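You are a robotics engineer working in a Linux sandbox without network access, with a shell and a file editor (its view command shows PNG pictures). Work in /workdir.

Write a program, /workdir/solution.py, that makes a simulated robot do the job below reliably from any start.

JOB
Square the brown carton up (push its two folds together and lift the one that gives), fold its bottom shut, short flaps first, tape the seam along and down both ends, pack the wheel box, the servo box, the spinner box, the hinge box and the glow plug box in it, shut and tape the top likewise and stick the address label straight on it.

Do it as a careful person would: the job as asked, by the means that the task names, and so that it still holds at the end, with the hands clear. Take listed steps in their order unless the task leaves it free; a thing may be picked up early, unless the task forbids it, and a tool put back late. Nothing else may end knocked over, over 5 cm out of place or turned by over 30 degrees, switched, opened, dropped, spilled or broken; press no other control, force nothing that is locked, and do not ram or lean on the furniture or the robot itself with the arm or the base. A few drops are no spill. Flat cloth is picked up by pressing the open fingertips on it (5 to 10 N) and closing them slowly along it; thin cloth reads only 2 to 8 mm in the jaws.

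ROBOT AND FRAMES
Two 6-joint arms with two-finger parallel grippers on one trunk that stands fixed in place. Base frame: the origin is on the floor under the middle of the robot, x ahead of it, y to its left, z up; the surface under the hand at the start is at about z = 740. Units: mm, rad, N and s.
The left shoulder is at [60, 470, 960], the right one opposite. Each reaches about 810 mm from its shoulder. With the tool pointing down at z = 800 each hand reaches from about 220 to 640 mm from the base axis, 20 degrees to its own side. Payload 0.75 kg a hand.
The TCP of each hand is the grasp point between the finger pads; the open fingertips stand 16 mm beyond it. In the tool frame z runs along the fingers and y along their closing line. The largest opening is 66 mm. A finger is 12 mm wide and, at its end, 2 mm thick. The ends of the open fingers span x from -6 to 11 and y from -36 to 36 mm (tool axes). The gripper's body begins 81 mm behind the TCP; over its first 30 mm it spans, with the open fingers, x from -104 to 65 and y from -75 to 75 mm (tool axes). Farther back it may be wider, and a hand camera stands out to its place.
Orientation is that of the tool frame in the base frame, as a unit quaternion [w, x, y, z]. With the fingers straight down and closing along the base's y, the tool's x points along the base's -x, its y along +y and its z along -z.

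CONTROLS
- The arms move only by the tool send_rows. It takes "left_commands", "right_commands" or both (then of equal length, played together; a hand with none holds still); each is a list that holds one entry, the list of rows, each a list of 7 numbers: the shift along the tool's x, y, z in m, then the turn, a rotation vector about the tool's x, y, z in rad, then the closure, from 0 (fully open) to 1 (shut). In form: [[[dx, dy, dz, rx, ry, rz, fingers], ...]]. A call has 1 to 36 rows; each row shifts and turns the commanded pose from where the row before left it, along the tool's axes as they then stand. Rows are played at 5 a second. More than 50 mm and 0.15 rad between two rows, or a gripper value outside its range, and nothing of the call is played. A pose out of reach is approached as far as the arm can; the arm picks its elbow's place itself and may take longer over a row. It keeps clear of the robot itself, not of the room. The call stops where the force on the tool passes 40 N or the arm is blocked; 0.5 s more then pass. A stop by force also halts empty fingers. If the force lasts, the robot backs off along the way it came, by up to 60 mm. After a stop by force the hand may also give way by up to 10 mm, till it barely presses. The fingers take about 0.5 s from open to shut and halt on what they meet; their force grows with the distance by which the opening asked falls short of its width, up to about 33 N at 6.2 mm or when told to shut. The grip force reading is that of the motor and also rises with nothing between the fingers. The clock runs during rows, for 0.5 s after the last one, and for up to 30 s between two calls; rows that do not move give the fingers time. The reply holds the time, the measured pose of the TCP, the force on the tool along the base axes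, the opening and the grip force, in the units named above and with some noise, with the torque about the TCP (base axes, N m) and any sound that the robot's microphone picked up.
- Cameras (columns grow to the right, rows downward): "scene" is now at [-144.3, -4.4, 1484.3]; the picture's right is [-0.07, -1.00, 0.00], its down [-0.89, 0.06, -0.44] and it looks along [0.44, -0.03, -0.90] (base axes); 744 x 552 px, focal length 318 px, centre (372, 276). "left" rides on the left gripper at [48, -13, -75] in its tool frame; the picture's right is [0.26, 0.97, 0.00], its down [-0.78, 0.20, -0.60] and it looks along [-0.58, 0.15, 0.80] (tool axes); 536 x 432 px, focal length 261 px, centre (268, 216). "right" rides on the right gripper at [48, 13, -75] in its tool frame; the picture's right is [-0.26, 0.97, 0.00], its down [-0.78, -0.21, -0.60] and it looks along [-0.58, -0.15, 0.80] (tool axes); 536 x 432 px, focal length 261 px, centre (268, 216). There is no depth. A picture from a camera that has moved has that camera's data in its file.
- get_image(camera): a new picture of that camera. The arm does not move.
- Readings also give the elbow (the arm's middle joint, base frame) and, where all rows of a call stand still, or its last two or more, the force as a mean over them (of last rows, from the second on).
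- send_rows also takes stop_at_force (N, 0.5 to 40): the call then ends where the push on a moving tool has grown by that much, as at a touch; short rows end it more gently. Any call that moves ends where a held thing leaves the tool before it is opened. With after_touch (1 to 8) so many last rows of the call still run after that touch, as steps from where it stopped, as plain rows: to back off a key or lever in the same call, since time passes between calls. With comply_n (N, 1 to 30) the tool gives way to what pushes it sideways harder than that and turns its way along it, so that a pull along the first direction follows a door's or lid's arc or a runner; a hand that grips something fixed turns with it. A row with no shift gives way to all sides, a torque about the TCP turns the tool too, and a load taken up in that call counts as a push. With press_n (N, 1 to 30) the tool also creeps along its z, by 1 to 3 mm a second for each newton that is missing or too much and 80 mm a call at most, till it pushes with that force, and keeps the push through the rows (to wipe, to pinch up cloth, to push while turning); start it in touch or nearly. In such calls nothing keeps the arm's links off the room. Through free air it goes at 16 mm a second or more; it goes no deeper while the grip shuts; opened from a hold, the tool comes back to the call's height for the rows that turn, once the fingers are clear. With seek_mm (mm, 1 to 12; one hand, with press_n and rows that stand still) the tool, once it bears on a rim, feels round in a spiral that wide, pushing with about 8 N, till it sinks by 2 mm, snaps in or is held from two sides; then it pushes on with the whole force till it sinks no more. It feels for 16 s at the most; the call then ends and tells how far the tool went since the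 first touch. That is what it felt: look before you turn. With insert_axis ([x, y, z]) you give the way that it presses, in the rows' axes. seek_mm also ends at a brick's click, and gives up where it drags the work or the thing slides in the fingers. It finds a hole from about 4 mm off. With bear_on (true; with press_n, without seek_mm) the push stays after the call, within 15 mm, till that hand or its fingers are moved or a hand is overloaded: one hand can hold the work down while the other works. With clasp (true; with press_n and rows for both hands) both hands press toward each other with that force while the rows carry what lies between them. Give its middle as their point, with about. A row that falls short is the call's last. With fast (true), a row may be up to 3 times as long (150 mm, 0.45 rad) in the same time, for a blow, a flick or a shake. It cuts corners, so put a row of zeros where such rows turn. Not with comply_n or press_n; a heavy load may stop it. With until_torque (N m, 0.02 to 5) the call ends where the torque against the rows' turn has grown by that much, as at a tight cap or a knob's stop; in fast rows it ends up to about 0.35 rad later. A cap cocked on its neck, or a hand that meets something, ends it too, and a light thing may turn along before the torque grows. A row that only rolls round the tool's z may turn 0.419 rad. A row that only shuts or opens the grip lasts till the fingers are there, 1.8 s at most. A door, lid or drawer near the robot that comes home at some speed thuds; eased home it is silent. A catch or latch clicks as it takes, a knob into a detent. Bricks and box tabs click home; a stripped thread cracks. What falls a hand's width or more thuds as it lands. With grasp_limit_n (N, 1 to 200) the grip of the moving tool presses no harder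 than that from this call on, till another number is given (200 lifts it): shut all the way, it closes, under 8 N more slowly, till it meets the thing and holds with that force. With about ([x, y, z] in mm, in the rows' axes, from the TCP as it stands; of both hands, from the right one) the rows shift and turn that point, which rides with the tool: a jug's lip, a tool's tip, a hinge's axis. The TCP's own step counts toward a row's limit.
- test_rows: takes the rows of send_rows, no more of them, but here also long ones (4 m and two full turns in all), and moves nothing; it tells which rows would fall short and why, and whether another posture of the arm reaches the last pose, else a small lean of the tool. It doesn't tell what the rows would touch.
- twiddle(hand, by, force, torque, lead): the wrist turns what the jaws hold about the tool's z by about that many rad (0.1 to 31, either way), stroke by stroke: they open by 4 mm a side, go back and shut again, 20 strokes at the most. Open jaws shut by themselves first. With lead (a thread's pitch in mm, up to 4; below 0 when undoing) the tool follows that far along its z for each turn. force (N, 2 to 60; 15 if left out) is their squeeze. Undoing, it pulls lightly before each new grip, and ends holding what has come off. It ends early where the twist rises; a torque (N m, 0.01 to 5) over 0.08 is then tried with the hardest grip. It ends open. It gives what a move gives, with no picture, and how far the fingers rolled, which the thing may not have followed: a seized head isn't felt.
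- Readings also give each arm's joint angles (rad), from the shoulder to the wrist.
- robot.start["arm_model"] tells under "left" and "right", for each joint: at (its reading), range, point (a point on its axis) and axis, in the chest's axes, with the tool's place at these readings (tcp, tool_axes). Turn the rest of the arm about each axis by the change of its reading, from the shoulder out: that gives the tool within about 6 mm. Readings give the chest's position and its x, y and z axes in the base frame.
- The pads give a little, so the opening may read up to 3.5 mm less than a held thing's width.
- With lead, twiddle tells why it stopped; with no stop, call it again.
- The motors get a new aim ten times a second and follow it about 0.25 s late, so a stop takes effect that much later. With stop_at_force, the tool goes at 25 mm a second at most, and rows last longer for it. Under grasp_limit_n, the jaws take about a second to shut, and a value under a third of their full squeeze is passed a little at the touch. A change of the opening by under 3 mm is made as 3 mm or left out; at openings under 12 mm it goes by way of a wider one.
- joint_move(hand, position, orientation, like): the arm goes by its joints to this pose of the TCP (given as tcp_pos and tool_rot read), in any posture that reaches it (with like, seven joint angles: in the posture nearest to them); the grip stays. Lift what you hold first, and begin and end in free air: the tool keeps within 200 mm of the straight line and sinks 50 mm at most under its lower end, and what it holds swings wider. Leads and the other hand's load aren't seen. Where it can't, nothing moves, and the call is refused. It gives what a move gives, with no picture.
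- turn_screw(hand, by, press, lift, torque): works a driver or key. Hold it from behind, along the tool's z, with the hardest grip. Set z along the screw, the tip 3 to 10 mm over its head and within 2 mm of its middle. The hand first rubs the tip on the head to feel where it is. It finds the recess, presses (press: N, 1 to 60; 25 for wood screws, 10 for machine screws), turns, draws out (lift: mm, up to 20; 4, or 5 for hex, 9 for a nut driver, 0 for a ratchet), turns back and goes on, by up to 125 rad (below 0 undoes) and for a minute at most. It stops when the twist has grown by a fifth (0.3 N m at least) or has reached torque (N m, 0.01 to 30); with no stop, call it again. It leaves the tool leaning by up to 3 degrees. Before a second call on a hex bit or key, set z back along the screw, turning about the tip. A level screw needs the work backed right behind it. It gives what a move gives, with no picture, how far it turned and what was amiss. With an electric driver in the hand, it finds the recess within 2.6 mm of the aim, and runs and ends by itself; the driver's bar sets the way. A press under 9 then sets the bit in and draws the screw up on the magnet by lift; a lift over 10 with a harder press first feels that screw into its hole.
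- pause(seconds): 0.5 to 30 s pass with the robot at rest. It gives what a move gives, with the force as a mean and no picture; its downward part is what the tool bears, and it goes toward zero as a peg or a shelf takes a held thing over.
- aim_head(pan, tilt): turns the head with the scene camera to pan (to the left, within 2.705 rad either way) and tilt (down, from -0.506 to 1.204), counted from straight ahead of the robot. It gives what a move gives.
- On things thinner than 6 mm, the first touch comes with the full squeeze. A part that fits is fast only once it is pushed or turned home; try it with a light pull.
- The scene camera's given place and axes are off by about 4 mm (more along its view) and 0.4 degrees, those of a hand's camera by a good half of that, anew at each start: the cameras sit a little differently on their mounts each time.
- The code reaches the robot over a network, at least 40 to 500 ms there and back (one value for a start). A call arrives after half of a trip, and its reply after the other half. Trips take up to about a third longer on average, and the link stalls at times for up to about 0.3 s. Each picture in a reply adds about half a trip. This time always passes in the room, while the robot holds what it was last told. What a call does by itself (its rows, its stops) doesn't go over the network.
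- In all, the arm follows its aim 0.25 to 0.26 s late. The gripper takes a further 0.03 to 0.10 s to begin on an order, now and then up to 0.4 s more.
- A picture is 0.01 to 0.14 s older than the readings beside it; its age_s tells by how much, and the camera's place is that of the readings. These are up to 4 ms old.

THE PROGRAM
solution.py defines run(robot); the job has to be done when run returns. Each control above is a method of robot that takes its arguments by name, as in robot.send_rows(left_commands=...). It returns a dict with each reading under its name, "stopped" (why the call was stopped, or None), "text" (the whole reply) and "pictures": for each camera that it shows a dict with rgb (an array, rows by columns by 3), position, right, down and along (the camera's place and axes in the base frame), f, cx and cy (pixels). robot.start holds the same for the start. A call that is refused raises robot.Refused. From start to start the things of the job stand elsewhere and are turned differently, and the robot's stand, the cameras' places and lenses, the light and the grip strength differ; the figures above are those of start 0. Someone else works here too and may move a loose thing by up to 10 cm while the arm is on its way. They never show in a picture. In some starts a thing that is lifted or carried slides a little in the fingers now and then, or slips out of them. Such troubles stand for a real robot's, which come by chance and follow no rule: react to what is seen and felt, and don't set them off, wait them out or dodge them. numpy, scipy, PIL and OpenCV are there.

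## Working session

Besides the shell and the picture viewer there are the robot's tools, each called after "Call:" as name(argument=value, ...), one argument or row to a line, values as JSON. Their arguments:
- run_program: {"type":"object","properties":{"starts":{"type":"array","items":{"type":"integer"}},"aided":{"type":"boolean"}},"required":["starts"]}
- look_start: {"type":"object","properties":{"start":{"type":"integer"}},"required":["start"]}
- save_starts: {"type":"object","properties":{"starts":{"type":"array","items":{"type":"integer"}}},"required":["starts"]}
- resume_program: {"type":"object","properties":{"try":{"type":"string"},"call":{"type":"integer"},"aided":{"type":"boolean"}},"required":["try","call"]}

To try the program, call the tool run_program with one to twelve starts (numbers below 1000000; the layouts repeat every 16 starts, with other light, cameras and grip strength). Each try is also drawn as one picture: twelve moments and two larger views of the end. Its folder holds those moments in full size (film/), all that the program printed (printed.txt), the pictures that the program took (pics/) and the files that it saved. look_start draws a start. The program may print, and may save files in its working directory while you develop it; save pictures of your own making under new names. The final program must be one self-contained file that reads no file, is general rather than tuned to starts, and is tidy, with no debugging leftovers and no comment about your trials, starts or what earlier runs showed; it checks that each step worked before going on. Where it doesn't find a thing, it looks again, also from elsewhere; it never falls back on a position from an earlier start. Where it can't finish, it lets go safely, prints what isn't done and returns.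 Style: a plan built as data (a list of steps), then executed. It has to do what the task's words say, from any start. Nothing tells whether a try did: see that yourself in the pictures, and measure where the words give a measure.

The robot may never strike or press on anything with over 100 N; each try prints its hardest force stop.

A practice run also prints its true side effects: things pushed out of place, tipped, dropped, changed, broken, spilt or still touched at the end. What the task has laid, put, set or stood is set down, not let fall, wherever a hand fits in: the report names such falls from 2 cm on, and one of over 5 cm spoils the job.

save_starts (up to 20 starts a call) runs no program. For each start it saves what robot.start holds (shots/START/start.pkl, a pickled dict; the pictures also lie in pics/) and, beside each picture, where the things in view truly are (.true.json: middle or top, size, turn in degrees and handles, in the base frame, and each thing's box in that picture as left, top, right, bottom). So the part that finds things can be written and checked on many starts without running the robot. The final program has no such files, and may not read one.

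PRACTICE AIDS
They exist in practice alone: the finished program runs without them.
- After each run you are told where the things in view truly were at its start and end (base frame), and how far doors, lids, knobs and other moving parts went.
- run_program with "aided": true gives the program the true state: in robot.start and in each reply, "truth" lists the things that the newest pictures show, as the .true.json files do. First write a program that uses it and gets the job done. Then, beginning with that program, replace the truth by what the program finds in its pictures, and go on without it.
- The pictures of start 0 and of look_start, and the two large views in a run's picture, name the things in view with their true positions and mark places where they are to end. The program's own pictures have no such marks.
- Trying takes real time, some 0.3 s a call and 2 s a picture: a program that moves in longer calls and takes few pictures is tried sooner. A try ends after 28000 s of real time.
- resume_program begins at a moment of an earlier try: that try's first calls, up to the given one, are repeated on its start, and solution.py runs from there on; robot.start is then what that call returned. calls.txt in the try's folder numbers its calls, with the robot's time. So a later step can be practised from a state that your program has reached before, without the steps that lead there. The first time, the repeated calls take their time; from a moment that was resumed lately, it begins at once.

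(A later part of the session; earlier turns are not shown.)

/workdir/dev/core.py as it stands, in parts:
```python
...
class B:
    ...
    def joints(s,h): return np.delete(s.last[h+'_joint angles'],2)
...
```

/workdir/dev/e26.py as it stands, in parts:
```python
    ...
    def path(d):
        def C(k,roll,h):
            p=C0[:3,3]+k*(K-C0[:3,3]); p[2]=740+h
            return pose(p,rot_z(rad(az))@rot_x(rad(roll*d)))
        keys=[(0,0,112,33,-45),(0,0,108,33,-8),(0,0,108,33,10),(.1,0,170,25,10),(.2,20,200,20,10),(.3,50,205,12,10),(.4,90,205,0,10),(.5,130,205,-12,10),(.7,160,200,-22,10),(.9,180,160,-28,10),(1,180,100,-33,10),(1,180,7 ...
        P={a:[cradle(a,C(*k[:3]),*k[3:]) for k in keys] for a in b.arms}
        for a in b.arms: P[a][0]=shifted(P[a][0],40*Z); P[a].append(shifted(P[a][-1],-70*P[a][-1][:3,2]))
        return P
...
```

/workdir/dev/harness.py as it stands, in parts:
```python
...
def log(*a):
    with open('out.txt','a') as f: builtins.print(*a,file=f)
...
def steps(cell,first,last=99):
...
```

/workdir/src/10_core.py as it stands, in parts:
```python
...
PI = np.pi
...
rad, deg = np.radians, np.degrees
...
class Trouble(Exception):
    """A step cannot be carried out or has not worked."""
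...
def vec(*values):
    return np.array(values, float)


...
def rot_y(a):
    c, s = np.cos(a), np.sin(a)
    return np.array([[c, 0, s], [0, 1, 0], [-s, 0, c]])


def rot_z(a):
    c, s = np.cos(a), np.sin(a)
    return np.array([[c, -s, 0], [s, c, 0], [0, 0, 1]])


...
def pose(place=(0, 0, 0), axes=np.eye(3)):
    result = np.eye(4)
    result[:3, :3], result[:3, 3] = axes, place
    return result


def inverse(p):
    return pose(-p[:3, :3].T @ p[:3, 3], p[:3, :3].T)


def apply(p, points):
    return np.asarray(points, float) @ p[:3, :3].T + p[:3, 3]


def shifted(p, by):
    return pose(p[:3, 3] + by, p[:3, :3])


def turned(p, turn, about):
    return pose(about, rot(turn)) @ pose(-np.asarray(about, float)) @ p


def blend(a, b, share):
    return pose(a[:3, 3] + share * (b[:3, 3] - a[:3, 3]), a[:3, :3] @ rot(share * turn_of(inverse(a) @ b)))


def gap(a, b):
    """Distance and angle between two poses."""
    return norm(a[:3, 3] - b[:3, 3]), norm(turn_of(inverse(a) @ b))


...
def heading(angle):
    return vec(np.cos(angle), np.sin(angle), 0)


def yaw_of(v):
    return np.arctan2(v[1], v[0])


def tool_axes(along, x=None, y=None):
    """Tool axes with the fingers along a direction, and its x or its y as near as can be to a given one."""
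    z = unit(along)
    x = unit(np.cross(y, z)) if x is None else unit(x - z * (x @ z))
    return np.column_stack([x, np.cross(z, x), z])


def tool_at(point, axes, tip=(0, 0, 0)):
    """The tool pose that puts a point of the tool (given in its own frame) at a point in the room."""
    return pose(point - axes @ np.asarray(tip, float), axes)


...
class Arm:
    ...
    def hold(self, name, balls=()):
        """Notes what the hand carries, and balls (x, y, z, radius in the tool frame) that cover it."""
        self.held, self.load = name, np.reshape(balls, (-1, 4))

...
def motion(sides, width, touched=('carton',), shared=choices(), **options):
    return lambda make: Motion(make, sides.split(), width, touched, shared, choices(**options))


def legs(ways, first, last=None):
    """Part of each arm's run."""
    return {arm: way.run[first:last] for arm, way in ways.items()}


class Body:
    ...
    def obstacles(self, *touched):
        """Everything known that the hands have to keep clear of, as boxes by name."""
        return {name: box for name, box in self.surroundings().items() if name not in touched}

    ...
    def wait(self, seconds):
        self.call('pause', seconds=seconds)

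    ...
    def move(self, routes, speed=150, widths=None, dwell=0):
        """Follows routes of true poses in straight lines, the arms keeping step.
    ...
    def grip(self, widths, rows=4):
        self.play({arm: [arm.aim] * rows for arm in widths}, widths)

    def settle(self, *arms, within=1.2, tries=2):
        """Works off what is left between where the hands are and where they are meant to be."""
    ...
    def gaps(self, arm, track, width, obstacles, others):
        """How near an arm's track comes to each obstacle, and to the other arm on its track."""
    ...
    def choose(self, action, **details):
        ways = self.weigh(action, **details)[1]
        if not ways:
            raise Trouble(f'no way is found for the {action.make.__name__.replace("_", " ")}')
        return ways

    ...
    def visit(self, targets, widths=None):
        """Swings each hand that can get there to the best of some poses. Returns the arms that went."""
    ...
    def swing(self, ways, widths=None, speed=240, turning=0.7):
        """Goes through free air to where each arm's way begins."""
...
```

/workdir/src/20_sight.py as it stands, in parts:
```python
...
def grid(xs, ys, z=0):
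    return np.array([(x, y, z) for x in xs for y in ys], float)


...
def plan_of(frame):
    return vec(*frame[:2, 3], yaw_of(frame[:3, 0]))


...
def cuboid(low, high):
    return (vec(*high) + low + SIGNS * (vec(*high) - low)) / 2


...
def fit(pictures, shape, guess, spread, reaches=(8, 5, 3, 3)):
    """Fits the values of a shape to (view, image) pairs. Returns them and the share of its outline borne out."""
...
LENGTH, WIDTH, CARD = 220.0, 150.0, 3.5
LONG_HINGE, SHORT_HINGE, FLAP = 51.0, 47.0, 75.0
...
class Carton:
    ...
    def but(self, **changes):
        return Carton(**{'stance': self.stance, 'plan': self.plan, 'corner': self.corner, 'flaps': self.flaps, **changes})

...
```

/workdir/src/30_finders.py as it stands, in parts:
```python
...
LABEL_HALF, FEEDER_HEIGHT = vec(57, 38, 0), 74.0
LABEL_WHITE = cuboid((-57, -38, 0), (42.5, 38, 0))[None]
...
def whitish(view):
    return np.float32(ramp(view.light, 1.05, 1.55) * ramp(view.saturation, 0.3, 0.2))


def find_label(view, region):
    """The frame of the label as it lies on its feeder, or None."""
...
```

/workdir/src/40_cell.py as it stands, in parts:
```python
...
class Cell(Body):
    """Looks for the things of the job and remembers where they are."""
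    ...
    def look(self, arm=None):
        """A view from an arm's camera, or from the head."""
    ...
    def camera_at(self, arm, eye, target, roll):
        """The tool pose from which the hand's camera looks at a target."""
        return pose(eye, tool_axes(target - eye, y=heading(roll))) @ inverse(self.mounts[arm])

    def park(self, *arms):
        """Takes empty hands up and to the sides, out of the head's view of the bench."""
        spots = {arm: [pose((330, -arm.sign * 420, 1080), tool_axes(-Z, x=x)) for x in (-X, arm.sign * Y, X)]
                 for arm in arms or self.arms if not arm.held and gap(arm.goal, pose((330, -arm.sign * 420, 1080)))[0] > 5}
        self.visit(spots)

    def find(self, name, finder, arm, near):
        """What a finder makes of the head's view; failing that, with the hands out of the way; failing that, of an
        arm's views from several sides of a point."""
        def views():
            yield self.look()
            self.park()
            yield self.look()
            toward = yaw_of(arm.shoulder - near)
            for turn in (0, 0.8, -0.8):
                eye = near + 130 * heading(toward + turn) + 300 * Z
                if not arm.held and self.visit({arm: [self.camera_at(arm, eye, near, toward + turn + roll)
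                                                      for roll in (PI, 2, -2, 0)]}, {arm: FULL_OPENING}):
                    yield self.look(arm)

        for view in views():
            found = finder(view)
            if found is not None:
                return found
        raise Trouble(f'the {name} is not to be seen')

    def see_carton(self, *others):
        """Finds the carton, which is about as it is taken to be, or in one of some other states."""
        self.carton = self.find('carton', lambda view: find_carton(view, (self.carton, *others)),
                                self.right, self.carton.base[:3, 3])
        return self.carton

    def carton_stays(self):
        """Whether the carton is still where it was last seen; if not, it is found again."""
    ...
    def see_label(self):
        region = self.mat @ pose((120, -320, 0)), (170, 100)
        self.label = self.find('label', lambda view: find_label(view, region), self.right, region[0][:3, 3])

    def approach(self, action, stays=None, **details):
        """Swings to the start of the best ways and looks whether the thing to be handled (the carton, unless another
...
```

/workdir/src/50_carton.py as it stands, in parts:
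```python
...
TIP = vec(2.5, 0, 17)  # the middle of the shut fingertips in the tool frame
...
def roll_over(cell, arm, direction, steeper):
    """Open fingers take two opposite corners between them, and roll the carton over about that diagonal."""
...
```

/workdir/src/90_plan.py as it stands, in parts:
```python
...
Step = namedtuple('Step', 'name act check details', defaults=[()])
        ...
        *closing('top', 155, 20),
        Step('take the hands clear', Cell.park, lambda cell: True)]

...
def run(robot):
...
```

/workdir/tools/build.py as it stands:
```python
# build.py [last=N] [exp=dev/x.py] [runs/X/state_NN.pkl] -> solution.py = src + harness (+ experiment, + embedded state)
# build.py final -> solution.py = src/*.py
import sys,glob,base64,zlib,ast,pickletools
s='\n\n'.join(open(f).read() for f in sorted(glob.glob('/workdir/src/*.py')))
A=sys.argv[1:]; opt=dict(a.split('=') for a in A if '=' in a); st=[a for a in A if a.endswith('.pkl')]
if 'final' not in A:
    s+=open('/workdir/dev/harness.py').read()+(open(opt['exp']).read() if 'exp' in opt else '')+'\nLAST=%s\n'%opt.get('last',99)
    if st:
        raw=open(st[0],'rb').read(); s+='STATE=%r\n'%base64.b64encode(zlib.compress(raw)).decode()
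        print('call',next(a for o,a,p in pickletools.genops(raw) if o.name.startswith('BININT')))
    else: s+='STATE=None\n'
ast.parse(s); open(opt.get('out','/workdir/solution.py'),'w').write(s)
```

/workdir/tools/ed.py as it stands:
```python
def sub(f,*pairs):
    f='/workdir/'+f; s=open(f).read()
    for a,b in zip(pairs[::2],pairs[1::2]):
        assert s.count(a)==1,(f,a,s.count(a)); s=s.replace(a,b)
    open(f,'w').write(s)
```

```bash
cd /workdir && cat > src/80_label.py <<'E'
# ---------------------------------------------------------------- the label

PINCHED_AT = vec(-40, 0, 0)  # in the label's frame
# The fingertips' way from there, ahead and up. The label droops, so the hand draws back as it lays it down.
PEELING = [(-42, 12), (0, 3), (-12, 6), (-25, 30), (-25, 110)]
LAYING = [(16, 95), (16, 66), (16, 52), (9, 40), (4, 25), (0, 8)]
LEAVING = [(0, 12), (-32, 13), (-70, 40), (-70, 90)]
DABS = (47, 28, 9, -9, -28, -47)


def label_place(carton, side):
    """Where the label goes: on one long flap, along the seam."""
    return carton.frame @ pose((0, 34 * side, LONG_HINGE + CARD))


def label_route(frame, grasp, keys):
    return [frame @ shifted(grasp, (ahead, 0, up)) for ahead, up in keys]


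def label_grasp(facing, tilt, swerve, **_):
    return tool_at(PINCHED_AT, rot_y(rad(tilt)) @ tool_axes(heading(rad(swerve)), y=facing * Z), TIP)


@motion('right', 24, ('label', 'carton'), side=(1, -1), facing=(1, -1), tilt=(20, 28, 36), swerve=(0, -15, 15, 30))
def work_with_the_label(cell, _, **option):
    """The hand pinches the label's free end, peels it off its feeder, lays it on the carton and draws away."""
    peeling = label_route(cell.label, label_grasp(**option), PEELING)
    laying = label_route(label_place(cell.carton, option['side']), label_grasp(**option), LAYING + LEAVING)
    return peeling + [blend(peeling[-1], laying[0], k / 4) for k in (1, 2, 3)] + laying


@motion('left', 44, tilt=(42, 34, 50, 25), facing=(1, -1))
def pressing_on(cell, _, side, tilt, facing):
    """Dabs all along the label; rubbing would drag the carton."""
    axes = tool_axes(-Z - np.tan(rad(tilt)) * X, y=facing * Y)
    keys = [(70, 90)] + [(x, z) for x in DABS for z in (14, -11, -11, -11, 14)] + [(-40, 70)]
    return [label_place(cell.carton, side) @ tool_at(vec(x, 0, z), axes, TIP - 8.5 * facing * X) for x, z in keys]


def drooping(x, y, yaw, *bends):
    """The white part of a label that hangs from the fingers as three stiff strips, having slid in them a little."""
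    frame, strips = pose(PINCHED_AT, rot_y(bends[0])) @ pose((x, y, 0), rot_z(yaw)) @ pose(-17 * X), []
    for length, bend in zip((38, 38, 23.5), (0, *bends[1:])):
        frame = frame @ pose(axes=rot_y(bend))
        strips.append(apply(frame, cuboid((0, -38, 0), (length, 38, 0))))
        frame = frame @ pose(38 * X)
    return np.array(strips)


def grasp_as_seen(cell, option):
    """The tool's pose in the frame of the label that it holds, going by the head's view."""
    view, frame = cell.look(), cell.right.at @ inverse(label_grasp(**option))
    values, support = fit([(view, whitish(view))], lambda v: apply(frame, drooping(*v)),
                          (0, 0, 0, rad(option['tilt']), 0.25, 0.1), (5, 8, 0.15, 0.02, 0.1, 0.1), (12, 8, 4, 3))
    log('   held',values,support)
    if support < 0.4:
        raise Trouble('the label is not in the fingers')
    return turned(shifted(label_grasp(**option), (-values[0], -values[1], 0)), -values[2] * Z, PINCHED_AT)


def stick_label(cell):
    left, right = cell.arms

    def label_stays():
        before = cell.label
        seen = find_label(cell.look(), (before, (110, 110)))
        cell.label = before if seen is None else seen
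        return gap(before, cell.label)[0] < 12

    cell.park()
    cell.see_carton()
    cell.see_label()
    way = cell.approach(work_with_the_label, label_stays)[right]
    cell.settle(right)
    cell.move({right: way.run[1]}, speed=60, dwell=1)
    cell.grip({right: 0})
    cell.move({right: way.run[2:10]}, speed=[30, 50, 100] + [150] * 4 + [80])
    side, grasp = way.option['side'], grasp_as_seen(cell, way.option)
    right.hold('label', np.c_[apply(inverse(grasp), grid((-30, 0, 30), (-20, 20))), [20] * 6])
    cell.carton_stays()
    place = label_place(cell.carton, side)
    cell.move({right: label_route(place, grasp, LAYING[1:])}, speed=40)
    pressing = cell.choose(pressing_on, side=side)
    cell.swing(pressing, {left: pressing_on.width})
    cell.move(legs(pressing, 1, 14), speed=70)
    cell.move({right: label_route(place, grasp, LEAVING)}, speed=[20, 30, 100, 100], widths={right: 8})
    right.hold(None)
    cell.move(legs(pressing, 14), speed=70)
    cell.label = place


def label_is_on(cell):
    """Whether the label lies flat, straight and wholly on the carton's top."""
    cell.park()
    carton, view = cell.see_carton(), cell.look()
    top = shifted(carton.frame, (LONG_HINGE + CARD) * Z)
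    (x, y, yaw), support = fit([(view, whitish(view))], lambda p: apply(top @ pose((*p[:2], 0), rot_z(p[2])), LABEL_WHITE),
                               plan_of(inverse(top) @ cell.label), (15, 15, 0.1), (12, 8, 4, 3))
    log('   on',x,y,deg(yaw),support)
    return support > 0.7 and abs(yaw) < rad(6) and abs(x) < LENGTH / 2 - LABEL_HALF[0] and abs(y) < 44
E
python3 - <<'E'
import sys; sys.path.insert(0,'tools')
from ed import sub
sub('src/90_plan.py',"""        Step('take the hands clear', Cell.park, lambda cell: True)]""","""        Step('stick the label on', stick_label, label_is_on),
        Step('take the hands clear', Cell.park, Cell.hands_are_clear)]""")
sub('src/40_cell.py',"""    def find(self, name, finder, arm, near):""","""    def hands_are_clear(self):
        return all(not arm.held and min(self.gaps(arm, arm.joints[None], None, self.obstacles(), ()).values()) > 30
                   for arm in self.arms)

    def find(self, name, finder, arm, near):""")
E
cat > dev/x3.py <<'E'
def peek(cell,arm,eye,target):
    eye,target=vec(*eye),vec(*target); az=yaw_of(target-eye)
    if cell.visit({arm:[cell.camera_at(arm,eye,target,az+r) for r in(0,PI,.5,-.5,2.5,-2.5,1.5,-1.5)]},{arm:66}): cell.look(arm)
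    else: log('no peek',eye)
def lab(cell,tag='',cams='sl'):
    got=None
    for c in cams:
        cell.look({'s':None,'l':cell.left,'r':cell.right}[c]); got=cell.robot.truth.get('address label') or got
    if got: log('   LABEL',tag,apply(inverse(cell.carton.frame),got['centre']),{k:v for k,v in got.items() if k not in('name','box','size')})
def experiment(cell,number):
    steps(cell,23); lab(cell,'end','s')
    # is it really stuck?  roll the carton over in the air and look
    cell.carton=cell.carton.but(flaps=[PI/2]*4); up=cell.carton
    class Low(Carton): pass
    global TURNING
    TURNING=[(0,r,h-(74 if i<4 else 0),t,p,s) for i,(_,r,h,t,p,s) in enumerate(TURNING)]
    TURNING=[(0,0,122,45,-45,0),(0,0,80,33,-8,100),(0,0,80,33,10,30),(0,0,80,33,10,30)]+TURNING[4:10]
    try:
        w=cell.approach(roll_over._replace(touched=('carton','label','feeder')))
        cell.move(legs(w,1,7),speed=[k[5] for k in TURNING[1:7]]); lab(cell,'50','s')
        for k in(7,8,9): cell.move(legs(w,k,k+1),speed=100); cell.wait(2); lab(cell,k,'slr')
    except Trouble: pass
E
python3 tools/build.py exp=dev/x3.py runs/059_start2/state_24.pkl
```

```text
call 290
```

Call:
resume_program(
  try="059_start2",
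  call=290,
  aided=true,
)

```text
start 2: the program ran to its end; ended at 771 s after 43 calls; force stops 1, the hardest at 40 N; side effects: sc label is still touched; picture: runs/062_start2/film.png
truly, at the start (base frame, mm): brown carton middle [420.0, -10.0, 742.0], turned -90.0 degrees; wheel box middle [407.0, 209.0, 753.0], turned 68.0 degrees; brown carton inside top [375.0, -10.0, 818.0], turned -90.0 degrees; servo box middle [318.0, 365.0, 755.0], turned -176.0 degrees; spinner box middle [278.0, 212.0, 760.0], turned 89.0 degrees; hinge box middle [498.0, 342.0, 750.0], turned -34.0 degrees; glow plug box middle [283.0, 283.0, 751.0], turned 179.0 degrees; address label middle [555.0, -375.0, 815.0], turned -90.0 degrees; brown carton front bottom flap middle [331.0, -10.0, 742.0], turned to 0.0 degrees (shut 90.0, open 0.0); brown carton left bottom flap middle [335.0, 25.0, 748.0], turned to 0.0 degrees (shut 90.0, open 0.0); brown carton back bottom flap middle [331.0, -160.0, 751.0], turned to 0.0 degrees (shut 90.0, open 0.0); brown carton left wall middle [420.0, 25.0, 748.0], turned to 2.0 degrees (shut 90.0, open 0.0); brown carton back wall middle [420.0, -160.0, 751.0], turned to 178.0 degrees (shut 90.0, open 0.0); brown carton left top flap middle [505.0, 25.0, 748.0], turned to 0.0 degrees (shut 90.0, open 0.0); brown carton front top flap middle [509.0, -10.0, 742.0], turned to 0.0 degrees (shut 90.0, open 0.0); brown carton back top flap middle [509.0, -160.0, 751.0], turned to 0.0 degrees (shut 90.0, open 0.0)
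truly, at the end (base frame, mm): servo box middle [395.0, -155.0, 758.0], turned -138.0 degrees; address label middle [498.0, -253.0, 803.0], turned -83.0 degrees; brown carton left wall middle [354.0, -53.0, 792.0], turned to 88.6 degrees (shut 90.0, open 0.0); brown carton left top flap middle [379.0, -81.0, 839.0], turned to 90.6 degrees (shut 90.0, open 0.0); brown carton right wall middle [499.0, -223.0, 792.0], turned to 88.6 degrees (shut 90.0, open 0.0); brown carton right top flap middle [473.0, -194.0, 839.0], turned to 90.1 degrees (shut 90.0, open 0.0); brown carton front top flap middle [455.0, -111.0, 843.0], turned to 90.3 degrees (shut 90.0, open 0.0); label feeder middle [581.0, -375.0, 777.0], turned -90.0 degrees; brown carton back wall middle [369.0, -189.0, 792.0], turned to 91.4 degrees (shut 90.0, open 0.0); brown carton back top flap middle [398.0, -164.0, 843.0], turned to 90.1 degrees (shut 90.0, open 0.0); brown carton back bottom flap middle [398.0, -164.0, 742.0], turned to 90.0 degrees (shut 90.0, open 0.0); carton leaflet middle [627.0, -65.0, 885.0], turned -90.0 degrees; blue tape gun middle [460.0, -533.0, 769.0], turned 1.0 degrees
truly, parts that move: brown carton front bottom flap turns from 90 (shut) to 0 (open) degrees: 0 at the start, 0 to 0 on the way, 0 at the end; brown carton left bottom flap turns from 90 (shut) to 0 (open) degrees: 0 at the start, 0 to 0 on the way, 0 at the end; brown carton back bottom flap turns from 90 (shut) to 0 (open) degrees: 0 at the start, 0 to 90 on the way, 90 at the end; brown carton left wall turns from 90 (shut) to 0 (open) degrees: 2 at the start, 2 to 88.6 on the way, 88.6 at the end; brown carton back wall turns from 90 (shut) to 0 (open) degrees: 178 at the start, 91.4 to 178 on the way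, 91.4 at the end; brown carton left top flap turns from 90 (shut) to 0 (open) degrees: 0 at the start, 0 to 91.1 on the way, 90.6 at the end; brown carton front top flap turns from 90 (shut) to 0 (open) degrees: 0 at the start, 0 to 90.4 on the way, 90.3 at the end; brown carton back top flap turns from 90 (shut) to 0 (open) degrees: 0 at the start, 0 to 90.1 on the way, 90.1 at the end
```

```bash
cd /workdir && M=1 L=1 W=230 tools/brief 62 2; ls runs/062_start2/v*.png | xargs -n1 basename | tr '\n' ' '
```

```text
== 23 stick the label on (call 290, 0s, cpu 0)
 look v077s 291 btf=90 bw=91 ftf=90 rw=88
 carton upright [386 -82] az 133 corner 89 [81 92 87 92] sup 1.00
 look v078s 292 btf=90 bw=91 ftf=90 rw=88
 way work_with_the_label r {side: 1, facing: 1, tilt: 20, swerve: -15} cost 6.3 slack 0.26 q5 0.64 q3 1.48 {}
 m 293 717s r[475 -282 910] e[-1.4 2.5 9] 1.2 F[1 0 2] w23.8
 m 295 720s r[459 -370 832] e[0.9 0 -0] 0.7 F[2 1 3] w23.8
 look v079s 296 btf=90 bw=91 ftf=90 ltf=91 lw=88 rw=88
 m 297 723s r[502 -370 823] e[1.6 1.5 0.5] 0.5 F[-5 -2 4] w23.8
 m 298 725s r[502 -370 823] e[3.1 2 3.7] 0.8 F[-10 -1 11] w0.0
 m 299 732s r[387 -136 918] e[-2.3 -0.6 -3.9] 0.8 F[-5 -3 2] w0.0
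 look v080s 300 btf=90 bw=91 ftf=90 ltf=91 lw=88 rw=88
 held [1.4 -2.3 -0 0.3 0.3 0.1] 1.0
 look v081s 301 btf=90 bw=91 ftf=90 ltf=91 lw=88 rw=88
 m 302 736s r[397 -150 860] e[-0.9 0 -0.2] 0.5 F[-6 -1 3] w0.0
 TROUBLE no way is found for the pressing on
 m 303 737s l[330 420 1080] e[-3.1 -1.5 3.8] 0.6 F[0 -1 0] w0.0
 m 305 740s r[414 -184 934] e[-0.5 -1.2 -2.5] 0.4 F[-1 1 -3] w0.0
 m 307 742s l[330 420 1080] e[-0 1 2] 0.7 F[-1 0 1] w0.0
 look v082s 308 btf=90 bw=91 ftf=90 ltf=90 lw=88 rw=88
 carton upright [427 -140] az 133 corner 91 [94 93 87 92] sup 0.99
 look v083s 309 btf=90 bw=91 ftf=90 ltf=90 lw=88 rw=88
 on -258.75779203280905 62.586652464842985 -132.80789306737395 0.0
 CHECK FAILED stick the label on
 look v084s 310 btf=90 bw=91 ftf=90 ltf=90 lw=88 rw=88
 carton upright [427 -140] az 133 corner 91 [94 94 88 92] sup 0.99
 look v085s 311 btf=90 bw=91 ftf=90 ltf=90 lw=88 rw=88
 look v086s 312 btf=90 bw=91 ftf=90 ltf=90 lw=88 rw=88
 TROUBLE the label is not to be seen
 m 313 746s l[330 420 1080] e[0.6 2.1 1.1] 0.6 F[-2 1 0] w0.0
 m 315 749s r[431 -219 1005] e[0.1 0.2 -3.2] 0.4 F[-1 0 -5] w0.3
 look v087s 317 btf=90 bw=91 ftf=90 ltf=90 lw=88 rw=88
 carton upright [427 -140] az 133 corner 91 [96 94 88 92] sup 0.96
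 look v088s 318 btf=90 bw=91 ftf=90 ltf=90 lw=88 rw=88
 on -258.84248732327103 62.27536907951719 -132.7443366067085 0.0
 CHECK FAILED stick the label on
 look v089s 319 btf=90 bw=91 ftf=90 ltf=90 lw=88 rw=88
 carton upright [427 -140] az 133 corner 91 [97 95 88 92] sup 0.95
 look v090s 320 btf=90 bw=91 ftf=90 ltf=90 lw=88 rw=88
 look v091s 321 btf=90 bw=91 ftf=90 ltf=90 lw=88 rw=88
 TROUBLE the label is not to be seen
 m 322 753s l[331 422 1081] e[-0.1 -0.3 0.6] 0.1 F[1 0 0] w0.0
 m 324 756s r[448 -253 1076] e[-0.8 -1.1 -1.4] 0.6 F[0 1 -3] w0.3
 look v092s 326 btf=90 bw=91 ftf=90 ltf=90 lw=88 rw=88
 carton upright [427 -140] az 133 corner 91 [98 92 87 92] sup 0.93
 look v093s 327 btf=90 bw=91 ftf=90 ltf=90 lw=88 rw=88
 on -258.29210865263013 62.48467415228063 -132.76471457252148 0.0
 CHECK FAILED stick the label on
GAVE UP stick the label on the label is not to be seen
 look v094s 328 btf=90 bw=91 ftf=90 ltf=90 lw=88 rw=88
 LABEL end [-43.7 61.6 251] {centre: [412.0, -214.0, 1043.0], yaw: 43.0, tilt: 36, foot_top_z: [1011.0, 1074.0]}
 way roll_over l {steeper: 0, direction: -1} cost 4.1 slack 0.49 q5 0.50 q3 1.53 {}
 way roll_over r {steeper: 0, direction: -1} cost 4.4 slack 0.50 q5 1.19 q3 1.65 {}
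 m 329 763s r[542 -394 1415] e[-1.5 2.8 3.1] 0.4 F[6 2 3] w0.3
 m 331 768s l[390 29 866] e[0.4 1.2 2] 0.2 F[-5 5 2] w66.1 r[465 -309 866] e[1.9 -0.4 -4] 0.1 F[0 1 2] w0.3
 look v095s 332 btf=90 bw=91 ftf=90 ltf=90 lw=88 rw=88
 TEXT 333 [stopped in row 6 (left hand): the force on the tool passed its limit at 40 N (the readings are from after the stop); the commanded pose is now the measured one]
 TROUBLE a move was cut short: stopped in row 6 (left hand): the force on the tool passed its limit at 40 N (the readings are from after the stop); the commanded pose is now the measured one
 m 333 771s l[408 -25 931] e[-4.8 15.7 -104.5] 53.0 F[3 -1 -1] w66.1 r[457 -253 950] e[18.1 -38.7 -127.4] 54.5 F[1 -1 0] w0.0
v077s.png v078s.png v079s.png v080s.png v081s.png v082s.png v083s.png v084s.png v085s.png v086s.png v087s.png v088s.png v089s.png v090s.png v091s.png v092s.png v093s.png v094s.png v095s.png 
```

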